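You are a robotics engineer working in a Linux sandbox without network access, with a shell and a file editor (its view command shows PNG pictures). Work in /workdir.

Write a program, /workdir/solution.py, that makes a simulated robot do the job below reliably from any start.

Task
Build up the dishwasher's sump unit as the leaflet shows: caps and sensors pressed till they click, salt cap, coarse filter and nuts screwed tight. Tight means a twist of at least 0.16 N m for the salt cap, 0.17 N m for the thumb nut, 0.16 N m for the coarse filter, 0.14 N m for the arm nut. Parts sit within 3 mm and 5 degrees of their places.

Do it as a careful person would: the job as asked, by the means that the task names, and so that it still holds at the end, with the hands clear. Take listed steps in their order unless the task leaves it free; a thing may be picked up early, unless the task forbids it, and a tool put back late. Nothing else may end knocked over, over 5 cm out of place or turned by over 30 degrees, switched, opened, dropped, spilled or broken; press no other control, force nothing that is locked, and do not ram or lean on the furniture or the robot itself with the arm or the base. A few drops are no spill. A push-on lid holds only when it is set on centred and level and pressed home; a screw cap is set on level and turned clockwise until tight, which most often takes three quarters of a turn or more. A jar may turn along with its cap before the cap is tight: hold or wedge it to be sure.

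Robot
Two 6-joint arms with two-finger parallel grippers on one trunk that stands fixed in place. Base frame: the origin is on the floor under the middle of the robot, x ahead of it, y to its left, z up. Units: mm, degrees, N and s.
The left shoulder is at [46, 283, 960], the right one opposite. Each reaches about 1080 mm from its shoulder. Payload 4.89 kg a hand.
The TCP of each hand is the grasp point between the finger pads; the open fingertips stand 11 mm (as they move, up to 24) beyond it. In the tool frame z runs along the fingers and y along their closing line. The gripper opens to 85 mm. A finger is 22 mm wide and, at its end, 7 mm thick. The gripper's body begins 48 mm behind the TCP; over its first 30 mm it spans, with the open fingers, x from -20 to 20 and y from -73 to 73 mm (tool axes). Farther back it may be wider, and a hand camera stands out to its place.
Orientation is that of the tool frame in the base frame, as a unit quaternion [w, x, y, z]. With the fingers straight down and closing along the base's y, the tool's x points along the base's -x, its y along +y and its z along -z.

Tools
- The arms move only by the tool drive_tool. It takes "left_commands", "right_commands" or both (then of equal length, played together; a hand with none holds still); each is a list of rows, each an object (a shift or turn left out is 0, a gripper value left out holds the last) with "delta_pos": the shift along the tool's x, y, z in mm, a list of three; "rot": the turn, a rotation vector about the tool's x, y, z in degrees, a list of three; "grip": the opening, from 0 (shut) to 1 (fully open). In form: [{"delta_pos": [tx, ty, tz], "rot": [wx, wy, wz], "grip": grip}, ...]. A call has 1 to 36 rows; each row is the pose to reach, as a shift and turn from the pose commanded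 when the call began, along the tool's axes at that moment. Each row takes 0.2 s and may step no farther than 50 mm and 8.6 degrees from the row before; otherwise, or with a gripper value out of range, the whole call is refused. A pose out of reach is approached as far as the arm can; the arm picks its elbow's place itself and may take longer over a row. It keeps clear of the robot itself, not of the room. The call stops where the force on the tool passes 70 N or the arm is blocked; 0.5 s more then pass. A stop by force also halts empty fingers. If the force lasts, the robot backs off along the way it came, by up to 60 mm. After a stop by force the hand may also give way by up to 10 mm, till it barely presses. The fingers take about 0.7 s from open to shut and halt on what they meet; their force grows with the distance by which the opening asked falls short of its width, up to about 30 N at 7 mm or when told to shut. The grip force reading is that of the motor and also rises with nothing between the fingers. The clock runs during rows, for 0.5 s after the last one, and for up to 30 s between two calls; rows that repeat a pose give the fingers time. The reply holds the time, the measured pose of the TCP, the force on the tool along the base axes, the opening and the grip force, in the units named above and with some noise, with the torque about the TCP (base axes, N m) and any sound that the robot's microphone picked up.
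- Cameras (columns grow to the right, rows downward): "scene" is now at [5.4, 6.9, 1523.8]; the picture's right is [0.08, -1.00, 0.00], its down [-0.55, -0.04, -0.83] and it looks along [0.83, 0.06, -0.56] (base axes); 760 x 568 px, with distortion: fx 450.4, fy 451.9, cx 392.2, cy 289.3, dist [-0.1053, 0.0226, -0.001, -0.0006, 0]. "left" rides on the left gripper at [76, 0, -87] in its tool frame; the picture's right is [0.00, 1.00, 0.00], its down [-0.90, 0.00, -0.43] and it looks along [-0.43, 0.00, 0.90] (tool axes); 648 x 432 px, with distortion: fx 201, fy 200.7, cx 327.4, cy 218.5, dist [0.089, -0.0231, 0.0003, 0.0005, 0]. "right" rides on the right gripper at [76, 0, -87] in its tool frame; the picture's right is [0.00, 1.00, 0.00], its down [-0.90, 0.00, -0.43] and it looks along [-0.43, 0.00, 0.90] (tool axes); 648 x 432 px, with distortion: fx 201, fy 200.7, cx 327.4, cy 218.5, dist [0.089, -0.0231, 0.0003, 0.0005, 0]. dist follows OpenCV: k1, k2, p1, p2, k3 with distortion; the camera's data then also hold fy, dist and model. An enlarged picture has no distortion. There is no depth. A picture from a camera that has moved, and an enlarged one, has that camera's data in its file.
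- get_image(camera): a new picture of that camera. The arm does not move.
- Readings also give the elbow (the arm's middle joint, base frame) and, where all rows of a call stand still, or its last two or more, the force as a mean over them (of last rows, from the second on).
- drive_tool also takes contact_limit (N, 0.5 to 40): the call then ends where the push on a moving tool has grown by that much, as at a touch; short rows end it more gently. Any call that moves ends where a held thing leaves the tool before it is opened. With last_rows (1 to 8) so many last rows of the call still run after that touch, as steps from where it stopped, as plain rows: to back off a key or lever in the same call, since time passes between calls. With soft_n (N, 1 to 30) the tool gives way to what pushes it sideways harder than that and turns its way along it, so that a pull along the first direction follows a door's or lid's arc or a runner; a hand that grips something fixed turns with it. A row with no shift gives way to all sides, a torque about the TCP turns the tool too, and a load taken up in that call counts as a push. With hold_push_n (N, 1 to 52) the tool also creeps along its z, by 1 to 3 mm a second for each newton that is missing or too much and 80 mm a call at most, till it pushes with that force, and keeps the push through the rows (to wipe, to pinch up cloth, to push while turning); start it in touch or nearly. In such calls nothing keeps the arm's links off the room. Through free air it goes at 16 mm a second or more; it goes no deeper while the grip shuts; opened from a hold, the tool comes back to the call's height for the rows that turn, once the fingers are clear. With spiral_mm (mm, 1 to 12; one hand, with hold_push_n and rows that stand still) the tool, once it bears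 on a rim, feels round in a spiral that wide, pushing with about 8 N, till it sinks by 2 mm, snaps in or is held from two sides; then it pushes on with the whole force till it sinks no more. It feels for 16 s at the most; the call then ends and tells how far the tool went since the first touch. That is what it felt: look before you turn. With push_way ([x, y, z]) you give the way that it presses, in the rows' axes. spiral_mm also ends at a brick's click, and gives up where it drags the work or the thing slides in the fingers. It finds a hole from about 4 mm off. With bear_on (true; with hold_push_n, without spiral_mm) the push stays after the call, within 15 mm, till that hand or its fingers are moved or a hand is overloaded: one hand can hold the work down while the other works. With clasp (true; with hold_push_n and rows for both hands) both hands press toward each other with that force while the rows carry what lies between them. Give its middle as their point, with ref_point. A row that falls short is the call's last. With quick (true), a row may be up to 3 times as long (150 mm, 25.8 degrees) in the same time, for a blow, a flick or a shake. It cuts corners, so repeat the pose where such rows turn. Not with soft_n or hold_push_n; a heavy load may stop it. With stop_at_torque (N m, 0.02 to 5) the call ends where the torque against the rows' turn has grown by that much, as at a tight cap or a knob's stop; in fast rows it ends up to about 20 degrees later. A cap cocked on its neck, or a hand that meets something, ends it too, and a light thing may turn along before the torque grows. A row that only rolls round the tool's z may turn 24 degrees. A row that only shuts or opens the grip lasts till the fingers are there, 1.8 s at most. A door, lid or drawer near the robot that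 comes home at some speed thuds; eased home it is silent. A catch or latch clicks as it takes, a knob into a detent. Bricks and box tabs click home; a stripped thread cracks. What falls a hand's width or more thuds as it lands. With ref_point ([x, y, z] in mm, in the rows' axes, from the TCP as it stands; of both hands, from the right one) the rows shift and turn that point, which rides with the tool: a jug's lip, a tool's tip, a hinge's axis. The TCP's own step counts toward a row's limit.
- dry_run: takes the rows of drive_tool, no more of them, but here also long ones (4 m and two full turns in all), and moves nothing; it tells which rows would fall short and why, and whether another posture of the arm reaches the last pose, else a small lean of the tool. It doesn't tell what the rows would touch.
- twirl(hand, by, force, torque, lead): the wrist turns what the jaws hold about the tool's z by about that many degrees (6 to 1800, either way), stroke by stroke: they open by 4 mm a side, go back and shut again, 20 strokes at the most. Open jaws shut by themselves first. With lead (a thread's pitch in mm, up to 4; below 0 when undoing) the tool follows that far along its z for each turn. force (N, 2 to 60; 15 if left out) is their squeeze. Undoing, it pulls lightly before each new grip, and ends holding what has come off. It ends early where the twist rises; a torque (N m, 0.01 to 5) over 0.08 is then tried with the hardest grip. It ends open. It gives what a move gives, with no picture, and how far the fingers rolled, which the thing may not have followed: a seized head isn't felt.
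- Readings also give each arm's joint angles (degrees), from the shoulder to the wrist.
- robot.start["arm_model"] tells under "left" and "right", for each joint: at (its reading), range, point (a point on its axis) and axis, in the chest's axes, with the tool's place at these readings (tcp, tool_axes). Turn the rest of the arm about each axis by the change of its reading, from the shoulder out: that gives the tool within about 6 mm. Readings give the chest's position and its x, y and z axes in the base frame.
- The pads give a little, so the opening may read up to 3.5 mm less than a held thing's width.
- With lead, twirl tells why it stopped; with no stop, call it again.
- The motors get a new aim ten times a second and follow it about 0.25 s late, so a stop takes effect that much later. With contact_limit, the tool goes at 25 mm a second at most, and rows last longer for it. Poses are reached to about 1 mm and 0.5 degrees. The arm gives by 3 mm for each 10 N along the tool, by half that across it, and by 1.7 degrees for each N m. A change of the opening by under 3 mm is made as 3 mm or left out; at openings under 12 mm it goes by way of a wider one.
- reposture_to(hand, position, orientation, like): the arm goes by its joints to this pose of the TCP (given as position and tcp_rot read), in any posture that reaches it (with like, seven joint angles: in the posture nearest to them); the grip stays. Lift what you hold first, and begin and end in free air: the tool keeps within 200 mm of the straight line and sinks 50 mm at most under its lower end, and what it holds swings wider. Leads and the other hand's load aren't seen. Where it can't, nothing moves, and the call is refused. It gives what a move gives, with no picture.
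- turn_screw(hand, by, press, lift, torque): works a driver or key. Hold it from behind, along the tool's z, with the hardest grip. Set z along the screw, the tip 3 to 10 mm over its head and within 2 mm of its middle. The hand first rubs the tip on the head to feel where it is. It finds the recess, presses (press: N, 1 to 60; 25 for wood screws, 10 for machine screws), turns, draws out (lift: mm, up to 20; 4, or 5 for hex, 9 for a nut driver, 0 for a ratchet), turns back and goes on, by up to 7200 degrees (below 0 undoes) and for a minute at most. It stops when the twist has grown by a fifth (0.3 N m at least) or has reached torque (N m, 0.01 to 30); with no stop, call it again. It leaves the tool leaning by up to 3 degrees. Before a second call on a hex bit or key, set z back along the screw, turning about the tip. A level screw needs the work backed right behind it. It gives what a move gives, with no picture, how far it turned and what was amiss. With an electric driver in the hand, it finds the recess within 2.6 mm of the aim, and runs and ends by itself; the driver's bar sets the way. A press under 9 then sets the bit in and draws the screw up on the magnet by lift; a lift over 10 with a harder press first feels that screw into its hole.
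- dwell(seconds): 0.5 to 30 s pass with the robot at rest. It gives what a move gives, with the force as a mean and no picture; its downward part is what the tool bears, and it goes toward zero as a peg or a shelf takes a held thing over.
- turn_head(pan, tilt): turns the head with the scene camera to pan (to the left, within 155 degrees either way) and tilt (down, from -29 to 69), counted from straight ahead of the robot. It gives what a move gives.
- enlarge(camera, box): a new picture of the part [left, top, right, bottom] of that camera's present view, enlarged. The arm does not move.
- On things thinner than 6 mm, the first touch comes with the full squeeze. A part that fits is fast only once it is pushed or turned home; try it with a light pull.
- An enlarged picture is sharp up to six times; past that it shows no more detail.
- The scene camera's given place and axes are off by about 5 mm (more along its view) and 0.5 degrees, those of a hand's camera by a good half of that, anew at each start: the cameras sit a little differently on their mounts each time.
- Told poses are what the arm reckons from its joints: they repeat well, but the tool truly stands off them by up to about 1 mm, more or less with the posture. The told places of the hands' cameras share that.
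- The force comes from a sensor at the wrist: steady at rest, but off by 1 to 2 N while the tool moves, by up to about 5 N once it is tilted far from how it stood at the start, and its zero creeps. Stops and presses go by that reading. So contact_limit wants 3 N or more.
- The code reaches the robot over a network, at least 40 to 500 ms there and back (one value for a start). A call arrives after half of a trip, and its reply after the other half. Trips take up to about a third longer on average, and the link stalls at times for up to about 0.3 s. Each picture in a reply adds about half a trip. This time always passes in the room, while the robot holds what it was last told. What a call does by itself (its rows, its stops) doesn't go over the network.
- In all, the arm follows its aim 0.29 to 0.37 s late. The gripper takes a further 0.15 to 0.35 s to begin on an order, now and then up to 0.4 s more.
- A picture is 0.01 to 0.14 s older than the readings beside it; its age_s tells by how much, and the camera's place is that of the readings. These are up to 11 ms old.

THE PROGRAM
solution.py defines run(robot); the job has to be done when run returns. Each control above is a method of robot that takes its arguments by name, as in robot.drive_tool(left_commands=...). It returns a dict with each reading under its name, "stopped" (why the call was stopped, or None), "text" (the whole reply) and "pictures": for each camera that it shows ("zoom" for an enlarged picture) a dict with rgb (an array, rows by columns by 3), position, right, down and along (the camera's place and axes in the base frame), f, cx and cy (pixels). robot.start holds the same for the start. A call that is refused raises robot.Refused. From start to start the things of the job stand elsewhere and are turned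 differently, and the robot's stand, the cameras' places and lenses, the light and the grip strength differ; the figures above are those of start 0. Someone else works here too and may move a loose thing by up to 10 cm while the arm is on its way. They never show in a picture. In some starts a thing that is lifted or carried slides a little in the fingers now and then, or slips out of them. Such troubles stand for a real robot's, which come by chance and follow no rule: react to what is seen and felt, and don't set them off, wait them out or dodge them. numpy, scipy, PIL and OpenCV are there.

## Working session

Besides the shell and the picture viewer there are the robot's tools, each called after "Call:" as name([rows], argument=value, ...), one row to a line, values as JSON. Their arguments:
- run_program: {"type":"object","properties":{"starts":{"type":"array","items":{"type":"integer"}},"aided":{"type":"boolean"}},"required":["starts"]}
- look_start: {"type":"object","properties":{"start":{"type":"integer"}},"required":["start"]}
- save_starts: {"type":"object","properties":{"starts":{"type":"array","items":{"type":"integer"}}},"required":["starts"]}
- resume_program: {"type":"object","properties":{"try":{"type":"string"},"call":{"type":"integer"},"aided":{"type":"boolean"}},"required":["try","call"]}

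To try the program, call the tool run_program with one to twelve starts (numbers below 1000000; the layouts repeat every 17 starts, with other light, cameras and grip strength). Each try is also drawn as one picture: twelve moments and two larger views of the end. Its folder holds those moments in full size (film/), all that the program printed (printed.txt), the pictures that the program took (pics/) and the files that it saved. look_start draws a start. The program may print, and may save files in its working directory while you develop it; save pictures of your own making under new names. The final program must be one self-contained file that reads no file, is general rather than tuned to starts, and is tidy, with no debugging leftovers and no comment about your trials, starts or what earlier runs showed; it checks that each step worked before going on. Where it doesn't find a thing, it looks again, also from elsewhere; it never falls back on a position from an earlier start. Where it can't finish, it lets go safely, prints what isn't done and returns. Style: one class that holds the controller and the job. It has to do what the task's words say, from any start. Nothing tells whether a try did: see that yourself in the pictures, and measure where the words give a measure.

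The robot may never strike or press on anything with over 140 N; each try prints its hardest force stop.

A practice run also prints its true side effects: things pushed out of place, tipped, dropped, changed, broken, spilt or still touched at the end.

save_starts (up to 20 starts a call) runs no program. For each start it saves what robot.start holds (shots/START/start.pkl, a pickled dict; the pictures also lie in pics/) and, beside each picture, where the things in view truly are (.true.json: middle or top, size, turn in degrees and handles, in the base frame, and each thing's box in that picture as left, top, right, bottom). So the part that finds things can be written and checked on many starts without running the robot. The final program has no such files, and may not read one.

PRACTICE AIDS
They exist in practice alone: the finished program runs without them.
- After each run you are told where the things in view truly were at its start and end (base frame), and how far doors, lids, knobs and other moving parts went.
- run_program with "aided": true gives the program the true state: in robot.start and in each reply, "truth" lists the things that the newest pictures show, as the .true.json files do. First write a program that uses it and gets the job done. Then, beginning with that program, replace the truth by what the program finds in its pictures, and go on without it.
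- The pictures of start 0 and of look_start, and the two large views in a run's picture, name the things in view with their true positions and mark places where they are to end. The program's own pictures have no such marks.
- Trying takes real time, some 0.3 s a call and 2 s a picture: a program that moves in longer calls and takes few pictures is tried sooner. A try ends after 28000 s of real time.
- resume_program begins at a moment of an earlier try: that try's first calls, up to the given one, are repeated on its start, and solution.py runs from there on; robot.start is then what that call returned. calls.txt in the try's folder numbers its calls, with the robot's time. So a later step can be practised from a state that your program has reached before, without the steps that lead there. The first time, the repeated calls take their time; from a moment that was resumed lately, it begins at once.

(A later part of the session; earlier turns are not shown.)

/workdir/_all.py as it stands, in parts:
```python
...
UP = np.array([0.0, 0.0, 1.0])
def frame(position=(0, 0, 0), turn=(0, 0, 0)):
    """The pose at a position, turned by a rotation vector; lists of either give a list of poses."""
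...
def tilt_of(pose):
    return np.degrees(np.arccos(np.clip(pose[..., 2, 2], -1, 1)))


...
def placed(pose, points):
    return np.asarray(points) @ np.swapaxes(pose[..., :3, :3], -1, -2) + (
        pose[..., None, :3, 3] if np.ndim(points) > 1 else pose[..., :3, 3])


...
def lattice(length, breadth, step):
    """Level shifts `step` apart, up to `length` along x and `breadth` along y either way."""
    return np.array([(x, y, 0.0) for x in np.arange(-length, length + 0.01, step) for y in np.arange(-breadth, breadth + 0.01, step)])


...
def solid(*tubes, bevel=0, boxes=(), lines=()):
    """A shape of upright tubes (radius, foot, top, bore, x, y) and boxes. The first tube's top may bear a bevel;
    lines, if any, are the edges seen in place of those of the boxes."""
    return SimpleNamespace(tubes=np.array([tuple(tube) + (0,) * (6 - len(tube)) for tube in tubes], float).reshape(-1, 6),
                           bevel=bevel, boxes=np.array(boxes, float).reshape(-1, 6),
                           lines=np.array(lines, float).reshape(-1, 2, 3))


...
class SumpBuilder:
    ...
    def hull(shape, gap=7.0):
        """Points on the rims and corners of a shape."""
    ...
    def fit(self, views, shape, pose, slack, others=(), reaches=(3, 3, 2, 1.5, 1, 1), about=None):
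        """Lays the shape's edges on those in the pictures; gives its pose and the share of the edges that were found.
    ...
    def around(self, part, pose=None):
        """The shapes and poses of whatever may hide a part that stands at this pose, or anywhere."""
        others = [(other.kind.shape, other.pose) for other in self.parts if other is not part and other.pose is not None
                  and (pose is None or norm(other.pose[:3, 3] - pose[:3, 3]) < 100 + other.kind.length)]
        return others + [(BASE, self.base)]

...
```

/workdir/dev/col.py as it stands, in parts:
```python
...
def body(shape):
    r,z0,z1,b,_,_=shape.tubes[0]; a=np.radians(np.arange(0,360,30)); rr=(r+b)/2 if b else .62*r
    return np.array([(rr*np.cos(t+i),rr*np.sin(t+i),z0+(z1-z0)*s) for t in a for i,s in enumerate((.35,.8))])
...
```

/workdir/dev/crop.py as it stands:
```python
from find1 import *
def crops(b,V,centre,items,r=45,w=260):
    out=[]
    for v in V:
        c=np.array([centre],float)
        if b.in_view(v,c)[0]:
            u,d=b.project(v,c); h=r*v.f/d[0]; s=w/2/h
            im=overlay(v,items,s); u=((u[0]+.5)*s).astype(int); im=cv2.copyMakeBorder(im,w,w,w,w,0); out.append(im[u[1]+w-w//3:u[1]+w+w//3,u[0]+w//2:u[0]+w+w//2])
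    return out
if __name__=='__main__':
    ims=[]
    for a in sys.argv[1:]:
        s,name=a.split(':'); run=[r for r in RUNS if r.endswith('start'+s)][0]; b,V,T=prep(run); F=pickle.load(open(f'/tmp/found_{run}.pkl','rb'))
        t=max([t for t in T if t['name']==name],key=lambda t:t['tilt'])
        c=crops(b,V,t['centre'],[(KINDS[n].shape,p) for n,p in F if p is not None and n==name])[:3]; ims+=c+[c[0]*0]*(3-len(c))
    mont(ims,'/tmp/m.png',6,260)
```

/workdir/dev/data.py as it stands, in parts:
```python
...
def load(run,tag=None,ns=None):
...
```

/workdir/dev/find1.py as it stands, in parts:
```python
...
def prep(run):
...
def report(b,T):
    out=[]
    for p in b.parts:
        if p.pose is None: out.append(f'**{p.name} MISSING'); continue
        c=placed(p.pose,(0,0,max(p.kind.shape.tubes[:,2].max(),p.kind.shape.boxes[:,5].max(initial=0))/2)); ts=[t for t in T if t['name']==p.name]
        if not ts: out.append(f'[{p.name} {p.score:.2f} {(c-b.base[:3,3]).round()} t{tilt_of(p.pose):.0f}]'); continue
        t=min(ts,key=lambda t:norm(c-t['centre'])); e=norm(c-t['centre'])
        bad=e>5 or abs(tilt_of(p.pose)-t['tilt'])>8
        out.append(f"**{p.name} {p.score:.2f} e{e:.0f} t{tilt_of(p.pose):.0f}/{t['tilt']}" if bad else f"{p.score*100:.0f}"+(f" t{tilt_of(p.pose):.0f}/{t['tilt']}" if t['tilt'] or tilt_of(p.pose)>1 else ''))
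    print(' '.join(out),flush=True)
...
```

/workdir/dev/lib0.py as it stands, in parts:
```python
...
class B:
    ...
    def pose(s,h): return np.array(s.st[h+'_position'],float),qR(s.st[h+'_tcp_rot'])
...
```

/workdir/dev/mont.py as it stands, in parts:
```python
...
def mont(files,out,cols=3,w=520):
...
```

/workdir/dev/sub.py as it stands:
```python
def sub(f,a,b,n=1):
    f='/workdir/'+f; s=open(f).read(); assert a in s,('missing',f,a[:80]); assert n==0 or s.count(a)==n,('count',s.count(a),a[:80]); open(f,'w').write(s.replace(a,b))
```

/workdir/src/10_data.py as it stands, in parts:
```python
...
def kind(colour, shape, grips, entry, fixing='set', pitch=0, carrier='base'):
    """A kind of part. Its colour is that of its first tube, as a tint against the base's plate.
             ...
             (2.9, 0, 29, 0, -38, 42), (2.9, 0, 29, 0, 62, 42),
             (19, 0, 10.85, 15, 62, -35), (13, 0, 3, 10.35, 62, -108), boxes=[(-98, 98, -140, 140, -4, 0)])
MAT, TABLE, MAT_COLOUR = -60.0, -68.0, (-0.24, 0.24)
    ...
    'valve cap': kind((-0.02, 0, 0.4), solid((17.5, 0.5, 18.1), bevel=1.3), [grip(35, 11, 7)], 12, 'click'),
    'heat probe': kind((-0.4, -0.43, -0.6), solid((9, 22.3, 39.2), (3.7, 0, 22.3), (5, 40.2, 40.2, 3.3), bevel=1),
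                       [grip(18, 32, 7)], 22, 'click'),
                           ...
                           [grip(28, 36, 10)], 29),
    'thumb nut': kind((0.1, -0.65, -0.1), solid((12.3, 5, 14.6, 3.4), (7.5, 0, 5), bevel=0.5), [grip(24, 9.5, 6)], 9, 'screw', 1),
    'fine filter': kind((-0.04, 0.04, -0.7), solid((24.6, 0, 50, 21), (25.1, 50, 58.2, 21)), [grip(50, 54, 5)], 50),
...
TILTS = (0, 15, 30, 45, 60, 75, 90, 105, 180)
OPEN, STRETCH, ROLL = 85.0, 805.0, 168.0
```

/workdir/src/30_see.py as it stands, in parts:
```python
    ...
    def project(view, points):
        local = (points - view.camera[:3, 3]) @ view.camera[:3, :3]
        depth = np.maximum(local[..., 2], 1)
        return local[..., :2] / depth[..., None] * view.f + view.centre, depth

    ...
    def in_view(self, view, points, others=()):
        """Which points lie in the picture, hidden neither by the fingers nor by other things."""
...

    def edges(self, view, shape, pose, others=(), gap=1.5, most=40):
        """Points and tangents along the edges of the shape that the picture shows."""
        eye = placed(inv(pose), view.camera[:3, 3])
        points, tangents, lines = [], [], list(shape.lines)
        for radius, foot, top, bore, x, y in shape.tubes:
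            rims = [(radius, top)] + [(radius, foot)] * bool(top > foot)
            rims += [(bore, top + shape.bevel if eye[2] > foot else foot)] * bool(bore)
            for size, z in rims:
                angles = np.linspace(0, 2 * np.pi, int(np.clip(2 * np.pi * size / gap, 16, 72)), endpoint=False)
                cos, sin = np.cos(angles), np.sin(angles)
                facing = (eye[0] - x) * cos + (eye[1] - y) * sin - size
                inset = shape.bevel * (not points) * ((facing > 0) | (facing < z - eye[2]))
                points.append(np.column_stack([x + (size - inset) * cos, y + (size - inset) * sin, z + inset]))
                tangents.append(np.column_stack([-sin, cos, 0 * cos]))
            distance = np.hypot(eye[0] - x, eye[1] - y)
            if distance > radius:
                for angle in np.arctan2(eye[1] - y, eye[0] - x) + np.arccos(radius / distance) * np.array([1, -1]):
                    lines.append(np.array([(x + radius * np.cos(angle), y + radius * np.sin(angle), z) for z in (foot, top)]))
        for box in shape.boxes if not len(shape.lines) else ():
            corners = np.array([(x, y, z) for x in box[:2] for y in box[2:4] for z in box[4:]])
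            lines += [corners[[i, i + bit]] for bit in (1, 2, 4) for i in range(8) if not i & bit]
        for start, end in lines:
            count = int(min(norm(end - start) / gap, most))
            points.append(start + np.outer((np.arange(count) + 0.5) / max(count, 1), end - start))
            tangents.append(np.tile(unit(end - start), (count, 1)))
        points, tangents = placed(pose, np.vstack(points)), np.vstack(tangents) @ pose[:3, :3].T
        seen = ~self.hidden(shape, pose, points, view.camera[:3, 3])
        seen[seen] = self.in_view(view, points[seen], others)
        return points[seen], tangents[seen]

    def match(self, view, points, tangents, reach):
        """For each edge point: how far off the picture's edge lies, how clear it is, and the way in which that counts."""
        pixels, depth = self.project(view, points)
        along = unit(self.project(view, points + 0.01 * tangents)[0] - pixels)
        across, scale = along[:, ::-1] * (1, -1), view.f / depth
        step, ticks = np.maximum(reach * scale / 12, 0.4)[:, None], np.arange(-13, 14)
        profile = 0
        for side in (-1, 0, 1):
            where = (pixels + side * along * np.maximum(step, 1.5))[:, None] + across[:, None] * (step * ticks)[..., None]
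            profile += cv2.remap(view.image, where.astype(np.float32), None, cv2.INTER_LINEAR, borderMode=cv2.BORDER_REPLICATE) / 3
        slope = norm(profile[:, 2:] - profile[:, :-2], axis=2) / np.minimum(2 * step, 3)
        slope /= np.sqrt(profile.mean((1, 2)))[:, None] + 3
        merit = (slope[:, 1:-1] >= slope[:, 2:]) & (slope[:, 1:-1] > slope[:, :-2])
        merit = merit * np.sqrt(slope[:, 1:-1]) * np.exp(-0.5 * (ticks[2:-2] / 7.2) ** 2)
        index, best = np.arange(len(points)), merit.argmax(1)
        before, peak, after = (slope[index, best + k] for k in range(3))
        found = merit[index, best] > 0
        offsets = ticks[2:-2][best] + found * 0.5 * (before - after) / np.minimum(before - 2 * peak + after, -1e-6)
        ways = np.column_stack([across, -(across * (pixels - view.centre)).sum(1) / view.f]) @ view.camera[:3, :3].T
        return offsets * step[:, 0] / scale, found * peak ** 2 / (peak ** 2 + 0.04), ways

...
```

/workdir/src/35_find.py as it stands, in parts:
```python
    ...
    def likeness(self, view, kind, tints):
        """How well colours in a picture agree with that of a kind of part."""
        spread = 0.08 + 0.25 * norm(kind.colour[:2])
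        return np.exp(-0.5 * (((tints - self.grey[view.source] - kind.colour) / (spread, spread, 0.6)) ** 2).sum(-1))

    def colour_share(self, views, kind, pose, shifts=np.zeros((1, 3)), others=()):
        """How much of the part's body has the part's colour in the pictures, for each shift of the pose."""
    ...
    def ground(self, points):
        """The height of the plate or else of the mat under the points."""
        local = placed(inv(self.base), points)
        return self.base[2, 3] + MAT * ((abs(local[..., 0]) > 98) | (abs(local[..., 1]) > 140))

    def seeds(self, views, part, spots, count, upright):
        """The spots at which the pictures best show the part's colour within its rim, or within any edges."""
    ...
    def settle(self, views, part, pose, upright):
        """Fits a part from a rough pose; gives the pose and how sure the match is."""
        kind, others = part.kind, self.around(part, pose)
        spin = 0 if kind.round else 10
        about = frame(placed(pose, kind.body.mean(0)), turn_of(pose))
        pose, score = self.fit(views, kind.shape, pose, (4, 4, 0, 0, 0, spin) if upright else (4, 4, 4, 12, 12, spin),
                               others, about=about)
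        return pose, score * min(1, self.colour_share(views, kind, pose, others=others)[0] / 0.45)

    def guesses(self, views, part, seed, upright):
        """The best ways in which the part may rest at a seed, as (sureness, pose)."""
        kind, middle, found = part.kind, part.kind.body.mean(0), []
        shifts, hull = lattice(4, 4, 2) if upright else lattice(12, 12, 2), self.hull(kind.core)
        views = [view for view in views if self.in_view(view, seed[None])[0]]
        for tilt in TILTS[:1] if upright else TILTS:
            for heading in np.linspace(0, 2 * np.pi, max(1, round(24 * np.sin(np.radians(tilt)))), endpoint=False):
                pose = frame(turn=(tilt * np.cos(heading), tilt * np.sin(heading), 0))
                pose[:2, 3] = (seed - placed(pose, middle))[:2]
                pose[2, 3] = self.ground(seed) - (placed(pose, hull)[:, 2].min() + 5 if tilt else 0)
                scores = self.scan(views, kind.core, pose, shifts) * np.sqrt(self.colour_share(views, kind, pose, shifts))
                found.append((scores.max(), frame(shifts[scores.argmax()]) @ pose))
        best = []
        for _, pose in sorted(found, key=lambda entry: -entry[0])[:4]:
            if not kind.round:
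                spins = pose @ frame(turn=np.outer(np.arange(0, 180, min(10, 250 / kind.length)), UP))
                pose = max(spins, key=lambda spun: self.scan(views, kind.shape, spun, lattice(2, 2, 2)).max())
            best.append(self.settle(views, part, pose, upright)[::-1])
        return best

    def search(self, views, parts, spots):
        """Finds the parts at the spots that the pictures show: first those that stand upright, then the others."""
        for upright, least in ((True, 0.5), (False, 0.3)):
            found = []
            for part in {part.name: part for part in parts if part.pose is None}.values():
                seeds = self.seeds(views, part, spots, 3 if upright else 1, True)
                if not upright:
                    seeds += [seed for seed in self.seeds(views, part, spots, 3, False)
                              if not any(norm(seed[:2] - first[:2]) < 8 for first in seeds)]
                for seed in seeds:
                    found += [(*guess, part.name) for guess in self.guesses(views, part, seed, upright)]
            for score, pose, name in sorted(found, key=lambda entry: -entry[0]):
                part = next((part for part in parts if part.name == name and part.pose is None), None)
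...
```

View /tmp/m.png

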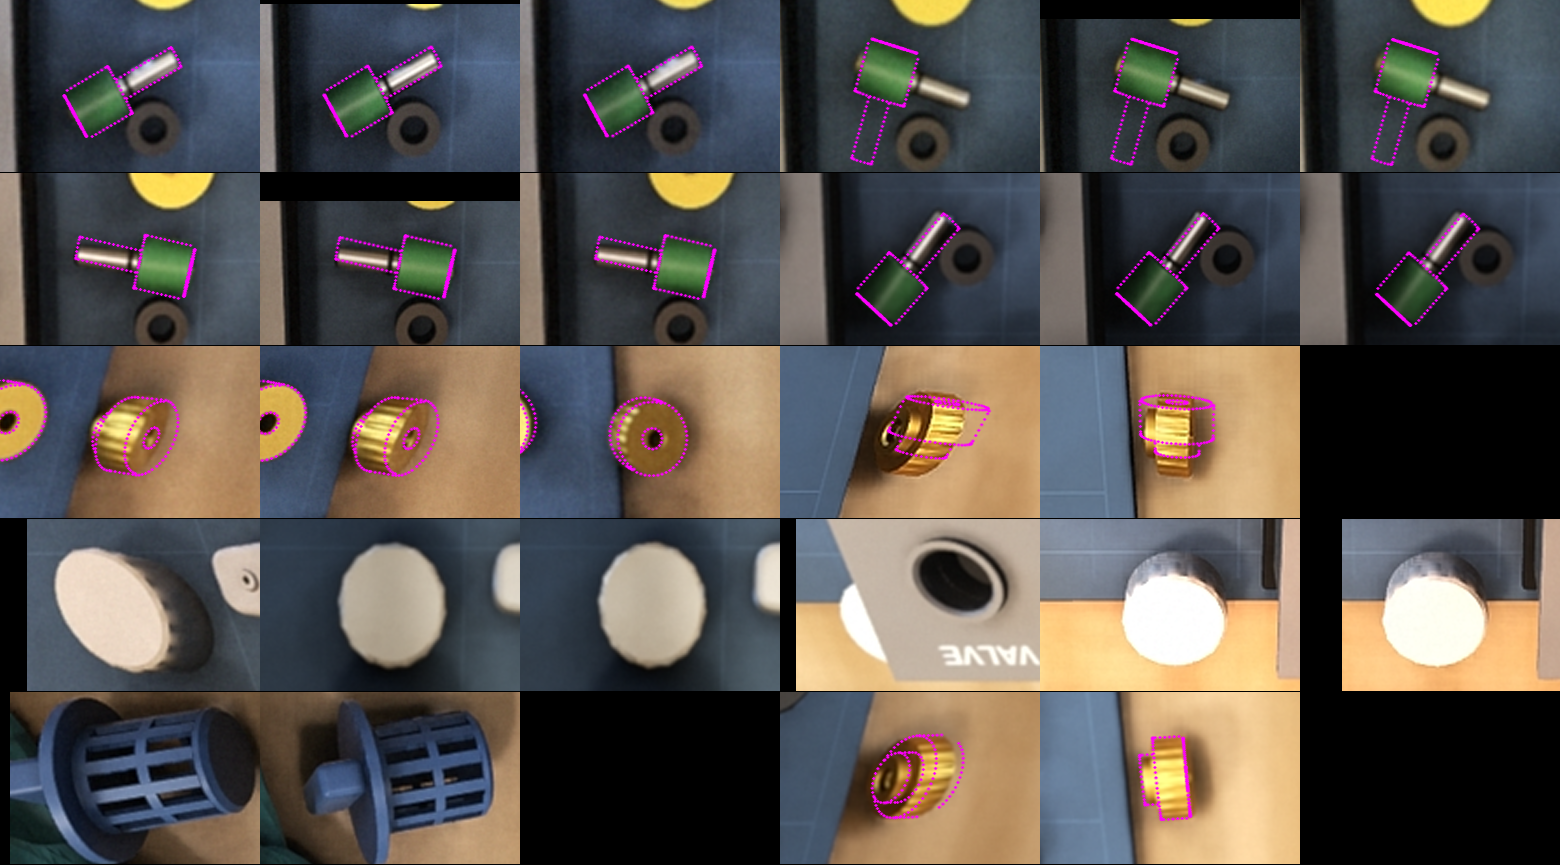

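```bash
cd /workdir && cat > /tmp/e.py <<'EOF'
import sys; sys.path.insert(0,'/workdir/dev')
from sub import sub
sub('src/30_see.py','''        seen[seen] = self.in_view(view, points[seen], others)
        return points[seen], tangents[seen]
''','''        seen[seen] = self.in_view(view, points[seen], others)
        cells = self.project(view, points[seen])[0] * norm(eye) / view.f // (0.8 * gap)
        seen = np.flatnonzero(seen)[np.unique(cells @ (1, 4096), return_index=True)[1]]
        return points[seen], tangents[seen]
''')
sub('src/30_see.py',"/ gap, 16, 72))","/ gap, 8, 2 * most))")
sub('src/30_see.py',"most=40):","most=50):")
sub('src/35_find.py','''        return np.exp(-0.5 * (((tints - self.grey[view.source] - kind.colour) / (spread, spread, 0.6)) ** 2).sum(-1))
''','''        misfit = (((tints - self.grey[view.source] - kind.colour) / (spread, spread, 0.6)) ** 2).sum(-1)
        return np.maximum(np.exp(-misfit / 2), (tints[..., 2] > GLARE) & (kind.colour[2] > 0))
''')
sub('src/10_data.py',"OPEN, STRETCH, ROLL = 85.0, 805.0, 168.0","OPEN, STRETCH, ROLL, GLARE = 85.0, 805.0, 168.0, 5.45")
sub('src/10_data.py',"(7.5, 0, 5), bevel","(7.5, 0, 5, 3.4), bevel")
sub('src/10_data.py',"boxes=[(-98, 98, -140, 140, -4, 0)])","""boxes=[(-98, 98, -140, 140, -60, 0)],
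             lines=[[(98 * i, 140 * j, 0), (98 * j, -140 * i, 0)] for i in (1, -1) for j in (1, -1)])""")
sub('src/35_find.py','''        return pose, score * min(1, self.colour_share(views, kind, pose, others=others)[0] / 0.45)
''','''        seen = sum(self.in_view(view, placed(pose, kind.body), others).mean() for view in views)
        middle, tilt = placed(inv(self.bench) @ pose, kind.body.mean(0)), tilt_of(pose)
        inside = min(abs(self.mat.boxes[0, :4] - middle[[0, 0, 1, 1]])) > kind.shape.tubes[0, 0] + 8
        floating = placed(pose, self.hull(kind.shape))[:, 2].min() - self.ground(placed(self.bench, middle))
        odd = inside and (6 < tilt < 68 or 108 < tilt < 172) or not -12 < floating < 4
        colour = self.colour_share(views, kind, pose, others=others)[0]
        return pose, score * min(1, colour / 0.4) * min(1, seen / 1.8) ** 0.5 * (0.75 if odd else 1)
''')
sub('dev/find1.py',"bad=e>5 or","bad=e>9 or")
EOF
python3 /tmp/e.py; cd dev; export OMP_NUM_THREADS=1 OPENBLAS_NUM_THREADS=1; (python3 find1.py 0 9 2 4 5 > /tmp/f1.txt 2>&1 &); python3 find1.py 1 6 10 13 16; sleep 5; cat /tmp/f1.txt; cat > /tmp/t.py <<'EOF'
import sys; sys.path.insert(0,'/workdir/dev')
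from find1 import *
for run,name in (('013_start9','coarse filter'),('014_start1','thumb nut')):
    b,V,T=prep(run); F=pickle.load(open(f'/tmp/found_{run}.pkl','rb')); spots=placed(b.base,lattice(190,520,3)+(-50,0,0)); spots=spots[b.ground(spots)<b.base[2,3]-1]
    for p,(n,q) in zip(b.parts,F): p.pose=q
    p=[p for p in b.parts if p.name==name][-1]; p.pose=None; t=max([t for t in T if t['name']==name],key=lambda t:t['tilt'])
    print(t['centre'],t['tilt'],[s.round() for s in b.seeds(V,p,spots,5,False)])
    for W in (V,load(run,'near '+name)):
        t0=time.time(); print([(round(s,2),round(tilt_of(q)),q[:3,2],placed(q,p.kind.body.mean(0)).round()) for s,q in b.guesses(W,p,np.array(t['centre']),False)],time.time()-t0)
EOF
python3 /tmp/t.py
```

```text
1 61s [-189.  102. -411.  408.] 62 52 88 **valve cap 0.52 e6 t177/0 54 58 **salt cap 0.37 e5 t176/0 81 70 76 44 t83/90 36 63 40 68 t22/22 **spray arm MISSING [arm nut 0.57 [-190.  401.  -55.] t29]
10 36s [-183.  102. -408.  408.] 83 73 77 t22/21 59 **heat probe 0.45 e6 t82/90 50 59 t15/17 78 62 52 62 t50/50 64 74 54 65 t30/29 78 [arm nut 0.67 [-152.  415.  -54.] t31]
13 27s [-183.  102. -408.  408.] 85 65 76 70 59 57 70 51 t17/19 61 71 66 68 t2/0 72 55 59 82 [arm nut 0.58 [-134.  419.  -56.] t17]
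16 15s [-183.  102. -408.  408.] 87 69 89 70 59 58 78 77 65 54 51 t90/90 65 74 53 63 84 [arm nut 0.86 [-160.  364.  -52.] t0]
6 18s [-183.  102. -408.  408.] 83 69 87 73 64 62 86 86 70 66 48 t89/90 64 75 55 70 t24/24 71 [arm nut 0.81 [-115.  405.  -52.] t0]
0 27s [-183.  102. -408.  408.] 84 71 81 67 51 t85/90 61 69 76 68 60 **thumb nut 0.56 e2 t21/37 58 75 64 71 t19/19 77 [arm nut 0.70 [-11. 408. -52.] t0]
9 26s [-183.  102. -408.  408.] 78 59 92 64 63 64 67 87 70 70 75 t11/14 64 72 **coarse filter 0.42 e249 t29/76 77 73 [arm nut 0.78 [-50. 419. -55.] t24]
2 25s [-183.  102. -408.  408.] 77 56 81 **valve cap 0.50 e2 t178/0 38 t86/90 58 63 79 67 71 69 63 67 55 69 t24/23 75 [arm nut 0.65 [-184.  416.  -55.] t29]
4 18s [-183.  102. -408.  408.] 84 68 89 81 **heat probe 0.48 e5 t81/90 62 66 t16/17 78 68 70 61 66 75 52 63 72 [arm nut 0.88 [-160.  365.  -52.] t0]
5 30s [-183.  102. -408.  408.] 83 69 88 74 t26/27 65 62 80 81 67 67 71 t37/38 50 72 54 74 t26/26 72 [arm nut 0.74 [ 88. 404. -52.] t0]
[903.0, -315.0, 765.0] 76 [array([749., 364., 789.]), array([707.,   1., 759.]), array([749., 325., 759.]), array([707.,  40., 759.]), array([788., 367., 759.])]
[(np.float64(0.45), 74, array([ 0.02, -0.96,  0.28]), array([ 901., -324.,  769.])), (np.float64(0.35), 89, array([ 0.26, -0.97,  0.02]), array([ 902., -322.,  771.])), (np.float64(0.4), 61, array([-0.02, -0.87,  0.49]), array([ 899., -327.,  778.])), (np.float64(0.25), 31, array([-0.27, -0.44,  0.85]), array([ 892., -309.,  786.]))] 1.149632215499878
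[(np.float64(0.44), 60, array([ 0.  , -0.87,  0.5 ]), array([ 901., -325.,  778.])), (np.float64(0.41), 76, array([ 0.03, -0.97,  0.24]), array([ 902., -327.,  770.])), (np.float64(0.37), 74, array([ 0.23, -0.94,  0.27]), array([ 907., -325.,  770.])), (np.float64(0.42), 60, array([ 0.26, -0.83,  0.5 ]), array([ 911., -327.,  779.]))] 1.0725409984588623
[747.0, 574.0, 752.0] 90 [array([747., 577., 760.]), array([ 919., -362.,  760.]), array([ 858., -323.,  762.]), array([ 898., -368.,  760.]), array([ 952., -343.,  760.])]
[(np.float64(0.29), 57, array([0.15, 0.82, 0.55]), array([749., 579., 759.])), (np.float64(0.41), 87, array([0.22, 0.97, 0.06]), array([748., 574., 758.])), (np.float64(0.41), 79, array([0.09, 0.98, 0.2 ]), array([748., 576., 756.])), (np.float64(0.51), 89, array([-0.06, -1.  ,  0.01]), array([748., 571., 759.]))] 0.691986083984375
[(np.float64(0.49), 35, array([-0.05, -0.57,  0.82]), array([747., 576., 757.])), (np.float64(0.57), 71, array([0.09, 0.94, 0.32]), array([748., 578., 757.])), (np.float64(0.52), 107, array([ 0.01, -0.96, -0.29]), array([747., 576., 759.])), (np.float64(0.53), 74, array([-0.07,  0.96,  0.28]), array([747., 578., 757.]))] 0.53305983543396
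```

```bash
cd /workdir && cat > /tmp/e.py <<'EOF'
import sys; sys.path.insert(0,'/workdir/dev')
from sub import sub
sub('src/35_find.py','''        shifts, hull = lattice(4, 4, 2) if upright else lattice(12, 12, 2), self.hull(kind.core)
''','''        shifts = lattice(4, 4, 2) if upright else np.vstack([lattice(12, 12, 2) - UP * drop for drop in (0, 4, 8)])
        hull = self.hull(kind.core)
''')
sub('src/35_find.py',"(placed(pose, hull)[:, 2].min() + 5 if tilt else 0)","(placed(pose, hull)[:, 2].min() if tilt else 0)")
sub('src/35_find.py',"[:4]:","[:8]:")
EOF
python3 /tmp/e.py; cd dev; cat > near.py <<'EOF'
from crop import *
ims=[]
for run in RUNS:
    b,V,T=prep(run); N=load(run,'near'); F=pickle.load(open(f'/tmp/found_{run}.pkl','rb'))
    for p,(n,q) in zip(b.parts,F): p.pose=q
    for k in range(0,len(N),2):
        W=N[k:k+2]; name=W[0].tag[5:]
        if sys.argv[1:] and name not in sys.argv[1:]: continue
        t=min([t for t in T if t['name']==name and t['tilt']>3],key=lambda t:norm(b.project(W[0],np.array(t['centre']))[0]-(324,218)))
        p=min([p for p in b.parts if p.name==name],key=lambda p:norm(p.pose[:3,3]-t['centre']) if p.pose is not None else 999)
        g=sorted(b.guesses(W,p,np.array(t['centre']),False),key=lambda g:-g[0]); q=g[0][1]
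        print(run[9:],name,t['tilt'],f'low{placed(q,b.hull(p.kind.shape))[:,2].min()-b.base[2,3]:.1f}',' '.join(f'{s:.2f}/t{tilt_of(r):.0f}/a{np.degrees(np.arccos(min(1,r[:3,2]@q[:3,2]))):.0f}' for s,r in g))
        if t['tilt']>45 or abs(tilt_of(q)-t['tilt'])>3: ims+=crops(b,W,t['centre'],[(p.kind.shape,q)],r=30 if 'filter' not in name else 60,w=270)
mont(ims,'/tmp/m.png',6,270)
EOF
python3 near.py
```

```text
0 bearing ring 19 low-68.1 0.91/t19/a0 0.90/t19/a0 0.90/t19/a0 0.90/t161/a180 0.90/t19/a0 0.90/t19/a0 0.89/t19/a0 0.58/t15/a14
0 heat probe 90 low-60.4 0.74/t89/a0 0.58/t77/a18 0.53/t105/a16 0.50/t76/a13 0.50/t76/a162 0.50/t74/a33 0.49/t91/a178 0.36/t30/a119
0 thumb nut 37 low-68.2 0.66/t35/a0 0.64/t36/a1 0.62/t36/a1 0.48/t38/a6 0.42/t33/a67 0.41/t29/a64 0.41/t28/a18 0.40/t21/a17
9 thumb nut 14 low-67.7 0.85/t13/a0 0.85/t13/a0 0.84/t13/a0 0.83/t13/a2 0.81/t12/a2 0.72/t16/a3 0.70/t16/a3 0.57/t45/a34
9 coarse filter 76 low-67.3 0.46/t61/a0 0.43/t59/a14 0.42/t46/a15 0.40/t105/a88 0.39/t75/a122 0.31/t75/a19 0.30/t73/a13 0.28/t61/a86
1 bearing ring 22 low-68.0 0.80/t22/a0 0.80/t22/a0 0.48/t27/a32 0.43/t16/a9 0.42/t11/a22 0.41/t6/a20 0.39/t16/a20 0.36/t174/a160
1 thumb nut 90 low-68.7 0.63/t33/a0 0.61/t87/a54 0.58/t74/a72 0.53/t90/a58 0.51/t107/a140 0.50/t31/a64 0.47/t91/a124 0.47/t86/a118
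10 bearing ring 29 low-67.5 0.55/t29/a0 0.40/t23/a17 0.40/t12/a18 0.40/t170/a161 0.39/t11/a19 0.38/t11/a18 0.37/t8/a27 0.37/t12/a19
10 heat probe 90 low-59.7 0.68/t88/a0 0.65/t88/a175 0.61/t100/a12 0.54/t74/a160 0.51/t76/a18 0.49/t74/a14 0.48/t89/a12 0.39/t61/a32
10 float dome 21 low-66.5 0.61/t16/a0 0.60/t174/a169 0.57/t15/a10 0.51/t28/a29 0.51/t27/a19 0.48/t2/a14 0.48/t15/a23 0.46/t16/a18
10 thumb nut 50 low-67.4 0.80/t50/a0 0.79/t50/a0 0.67/t51/a4 0.64/t46/a6 0.51/t29/a27 0.49/t3/a51 0.46/t11/a50 0.40/t17/a61
10 salt cap 17 low-67.2 0.70/t18/a0 0.69/t13/a5 0.63/t15/a6 0.58/t12/a7 0.53/t174/a166 0.46/t3/a15 0.43/t19/a34 0.41/t19/a37
13 diverter disc 19 low-68.7 0.90/t19/a0 0.89/t19/a0 0.89/t19/a0 0.58/t169/a172 0.49/t22/a10 0.47/t14/a20 0.40/t13/a19 0.39/t3/a16
16 thumb nut 90 low-68.3 0.74/t89/a0 0.72/t90/a2 0.59/t90/a179 0.58/t176/a88 0.56/t33/a122 0.55/t74/a16 0.55/t44/a80 0.54/t80/a169
2 bearing ring 23 low-68.1 0.62/t23/a0 0.54/t20/a3 0.51/t18/a5 0.46/t16/a10 0.43/t7/a19 0.42/t23/a4 0.42/t174/a161 0.36/t8/a26
2 heat probe 90 low-59.8 0.68/t90/a0 0.65/t90/a8 0.55/t78/a12 0.55/t105/a15 0.51/t106/a19 0.49/t87/a169 0.49/t104/a163 0.39/t58/a37
4 heat probe 90 low-60.1 0.48/t103/a0 0.46/t83/a171 0.45/t91/a16 0.45/t75/a28 0.45/t92/a12 0.40/t76/a30 0.39/t105/a13 0.32/t92/a160
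4 salt cap 17 low-67.4 0.79/t14/a0 0.74/t13/a2 0.69/t18/a4 0.64/t9/a5 0.60/t14/a3 0.55/t176/a165 0.54/t21/a35 0.44/t20/a31
5 bearing ring 26 low-68.2 0.92/t26/a0 0.92/t26/a0 0.92/t26/a0 0.66/t17/a9 0.65/t171/a161 0.64/t9/a19 0.62/t11/a20 0.56/t15/a13
5 thumb nut 38 low-68.5 0.86/t36/a0 0.85/t36/a1 0.85/t36/a1 0.75/t35/a2 0.73/t30/a8 0.67/t22/a14 0.64/t21/a15 0.55/t4/a33
5 valve cap 27 low-67.5 0.89/t26/a0 0.60/t15/a14 0.57/t15/a12 0.51/t14/a28 0.51/t3/a27 0.44/t90/a90 0.43/t40/a63 0.37/t93/a119
6 bearing ring 24 low-68.1 0.66/t24/a0 0.58/t22/a2 0.50/t21/a8 0.46/t7/a19 0.45/t9/a19 0.41/t173/a161 0.41/t8/a17 0.38/t9/a25
6 thumb nut 90 low-68.9 0.71/t88/a0 0.61/t90/a178 0.55/t77/a165 0.52/t73/a16 0.43/t12/a99 0.42/t46/a95 0.40/t58/a94 0.40/t43/a106
```

View /tmp/m.png

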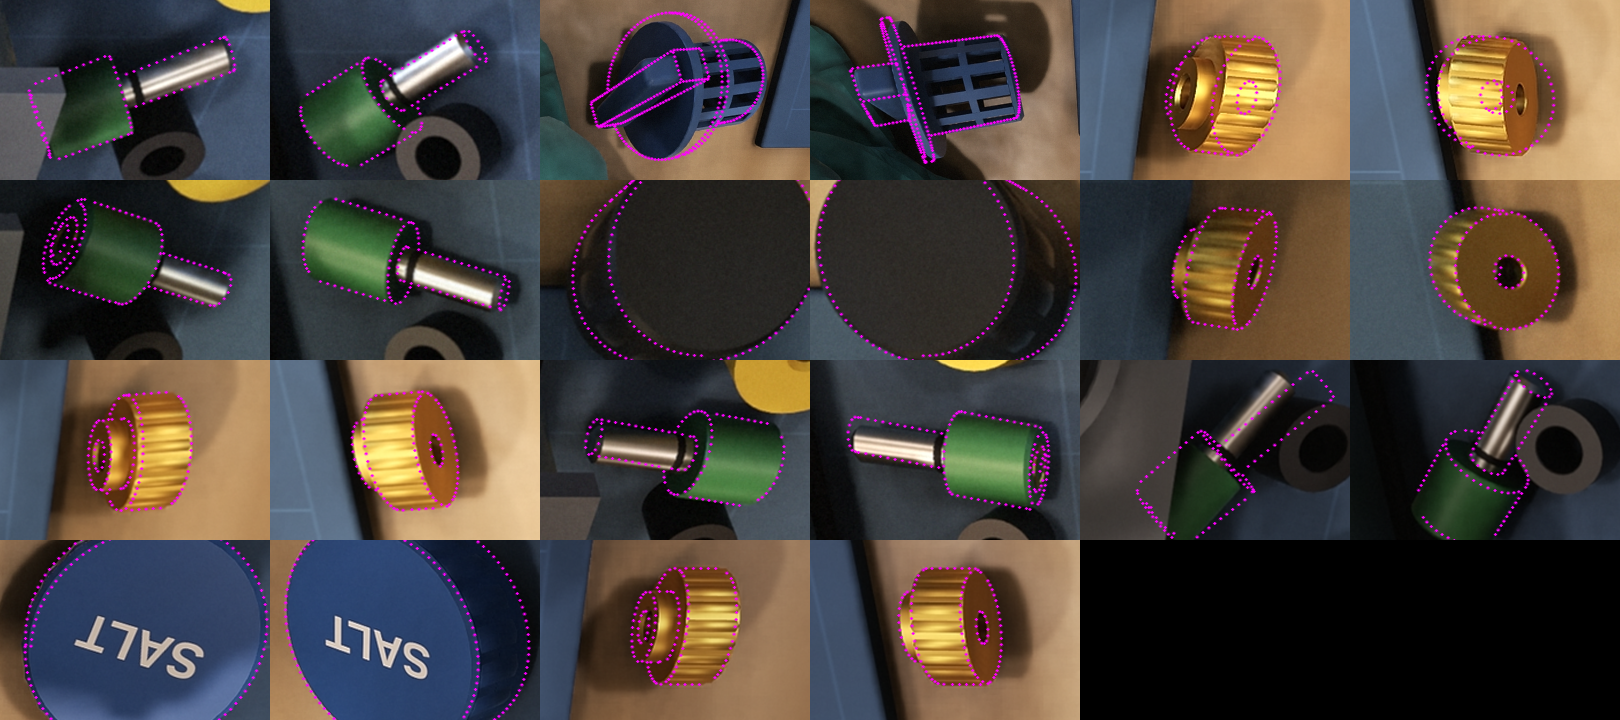

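```bash
cd /workdir && cat > /tmp/e.py <<'EOF'
import sys; sys.path.insert(0,'/workdir/dev')
from sub import sub
sub('src/30_see.py','''        profile = 0
        for side in (-1, 0, 1):
            where = (pixels + side * along * np.maximum(step, 1.5))[:, None] + across[:, None] * (step * ticks)[..., None]
            profile += cv2.remap(view.image, where.astype(np.float32), None, cv2.INTER_LINEAR, borderMode=cv2.BORDER_REPLICATE) / 3
        slope = norm(profile[:, 2:] - profile[:, :-2], axis=2) / np.minimum(2 * step, 3)
        slope /= np.sqrt(profile.mean((1, 2)))[:, None] + 3
''','''        apart, strips = np.maximum(step, 1.5), []
        for side in (-1, 0, 1):
            where = (pixels + side * along * apart)[:, None] + across[:, None] * (step * ticks)[..., None]
            strips.append(cv2.remap(view.image, where.astype(np.float32), None, cv2.INTER_LINEAR, borderMode=cv2.BORDER_REPLICATE))
        profile = sum(strips) / 3
        slope = norm(profile[:, 2:] - profile[:, :-2], axis=2)
        askew = norm(strips[2] - strips[0], axis=2)[:, 1:-1] * step / apart / (slope + 1e-6)
        slope /= np.minimum(2 * step, 3) * (np.sqrt(profile.mean((1, 2)))[:, None] + 3)
        straight = 1 / (1 + (askew[:, 1:-1] / 0.4) ** 4)
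''')
sub('src/30_see.py',"merit = merit * np.sqrt(slope[:, 1:-1]) *","merit = merit * straight * np.sqrt(slope[:, 1:-1]) *")
sub('src/30_see.py',"        return offsets * step[:, 0] / scale, found * peak ** 2 / (peak ** 2 + 0.04), ways","        return offsets * step[:, 0] / scale, found * straight[index, best] * peak ** 2 / (peak ** 2 + 0.04), ways")
sub('src/10_data.py',"(3.7, 0, 22.3)","(3.8, 1, 22.3)")
sub('src/35_find.py','''            best.append(self.settle(views, part, pose, upright)[::-1])
        return best
''','''            best.append(self.settle(views, part, pose, upright)[::-1])
        best.sort(key=lambda entry: -entry[0])
        return best if upright else [self.polish(views, part, *entry) for entry in best[:3]]

    def polish(self, views, part, score, pose):
        """Tips a fitted pose a little to each side and fits again, for as long as that gets better."""
        for _ in range(3):
            about = pose @ frame(part.kind.body.mean(0))
            tries = [self.settle(views, part, about @ frame(turn=turn) @ inv(about) @ pose, False)[::-1]
                     for turn in ((6, 0, 0), (-6, 0, 0), (0, 6, 0), (0, -6, 0))]
            before, (score, pose) = score, max(tries + [(score, pose)], key=lambda entry: entry[0])
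            if score < before + 0.02:
                break
        return score, pose
''')
sub('dev/near.py',"[(p.kind.shape,q)]","[(p.kind.shape,q,b.around(p,q))]")
sub('dev/near.py',"print(run[9:],name,t['tilt'],","print(run[9:],name[:6],t['tilt'],")
sub('dev/near.py',"t['tilt']>45 or abs","(name!='heat probe' and t['tilt']>60) or abs")
EOF
python3 /tmp/e.py; cd dev; time python3 near.py
```

```text
0 bearin 19 low-68.2 0.89/t19/a0 0.88/t19/a0 0.88/t19/a0
0 heat p 90 low-60.4 0.60/t89/a0 0.60/t89/a0 0.39/t102/a13
0 thumb  37 low-68.1 0.53/t36/a0 0.53/t36/a0 0.53/t36/a0
9 thumb  14 low-67.6 0.79/t13/a0 0.79/t14/a0 0.79/t13/a0
9 coarse 76 low-64.9 0.38/t65/a0 0.27/t50/a15 0.26/t104/a88
1 bearin 22 low-68.0 0.79/t22/a0 0.79/t22/a0 0.45/t27/a33
1 thumb  90 low-69.9 0.62/t89/a0 0.61/t90/a0 0.45/t38/a52
10 bearin 29 low-67.5 0.53/t29/a0 0.37/t170/a161 0.36/t11/a19
10 heat p 90 low-59.7 0.52/t93/a0 0.50/t84/a177 0.50/t89/a5
10 float  21 low-67.4 0.81/t21/a0 0.80/t159/a180 0.80/t21/a0
10 thumb  50 low-67.6 0.67/t50/a0 0.67/t50/a0 0.67/t50/a0
10 salt c 17 low-68.1 0.86/t17/a0 0.76/t17/a0 0.74/t17/a0
13 divert 19 low-68.7 0.87/t19/a0 0.87/t19/a0 0.87/t19/a0
16 thumb  90 low-68.4 0.61/t90/a0 0.60/t90/a0 0.44/t72/a18
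2 bearin 23 low-68.1 0.62/t23/a0 0.60/t23/a0 0.60/t23/a0
2 heat p 90 low-60.3 0.72/t89/a0 0.72/t89/a0 0.70/t89/a0
4 heat p 90 low-60.8 0.52/t88/a0 0.51/t87/a1 0.45/t85/a172
4 salt c 17 low-68.1 0.86/t17/a0 0.86/t17/a0 0.86/t17/a0
5 bearin 26 low-68.2 0.90/t26/a0 0.90/t26/a0 0.90/t26/a0
5 thumb  38 low-68.6 0.75/t36/a0 0.75/t36/a0 0.74/t36/a0
5 valve  27 low-67.4 0.85/t26/a0 0.85/t26/a0 0.85/t26/a0
6 bearin 24 low-68.1 0.66/t24/a0 0.65/t24/a0 0.62/t24/a0
6 thumb  90 low-68.3 0.63/t90/a0 0.45/t90/a179 0.44/t78/a168
real	0m41.931s
user	0m42.246s
sys	0m0.295s
```

```bash
cd /workdir/dev && cat > /tmp/t.py <<'EOF'
import sys; sys.path.insert(0,'/workdir/dev')
from crop import *
run='013_start9'; b,V,T=prep(run); W=load(run,'near coarse')
sh=solid((29,40,43.5),(20.5,26,40),(19.5,13,26),(18.3,0,13),boxes=[(-23.4, 23.4, -5.8, 5.8, 43.5, 58.4)])
best=None
for spin in range(0,180,10):
    q=frame(turn=(76,0,0))@frame(turn=(0,0,spin)); q=frame(turn=(0,0,3))@q; q[:3,3]=np.array([901,-324,b.base[2,3]-68+28.2])-placed(q,(0,0,41.7))
    q,s=b.fit(W,sh,q,(4,4,1,2,2,5),reaches=(4,3,3,2,2,1.5,1,1))
    if best is None or s>best[0]: best=(s,q)
print(best[0],tilt_of(best[1]))
mont(crops(b,W,T[-1]['centre'],[(sh,best[1])],r=55,w=780)+crops(b,W,T[-1]['centre'],[],r=55,w=780),'/tmp/m.png',2,780)
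EOF
python3 /tmp/t.py
```

```text
0.5451414157620001 75.94244612092027
```

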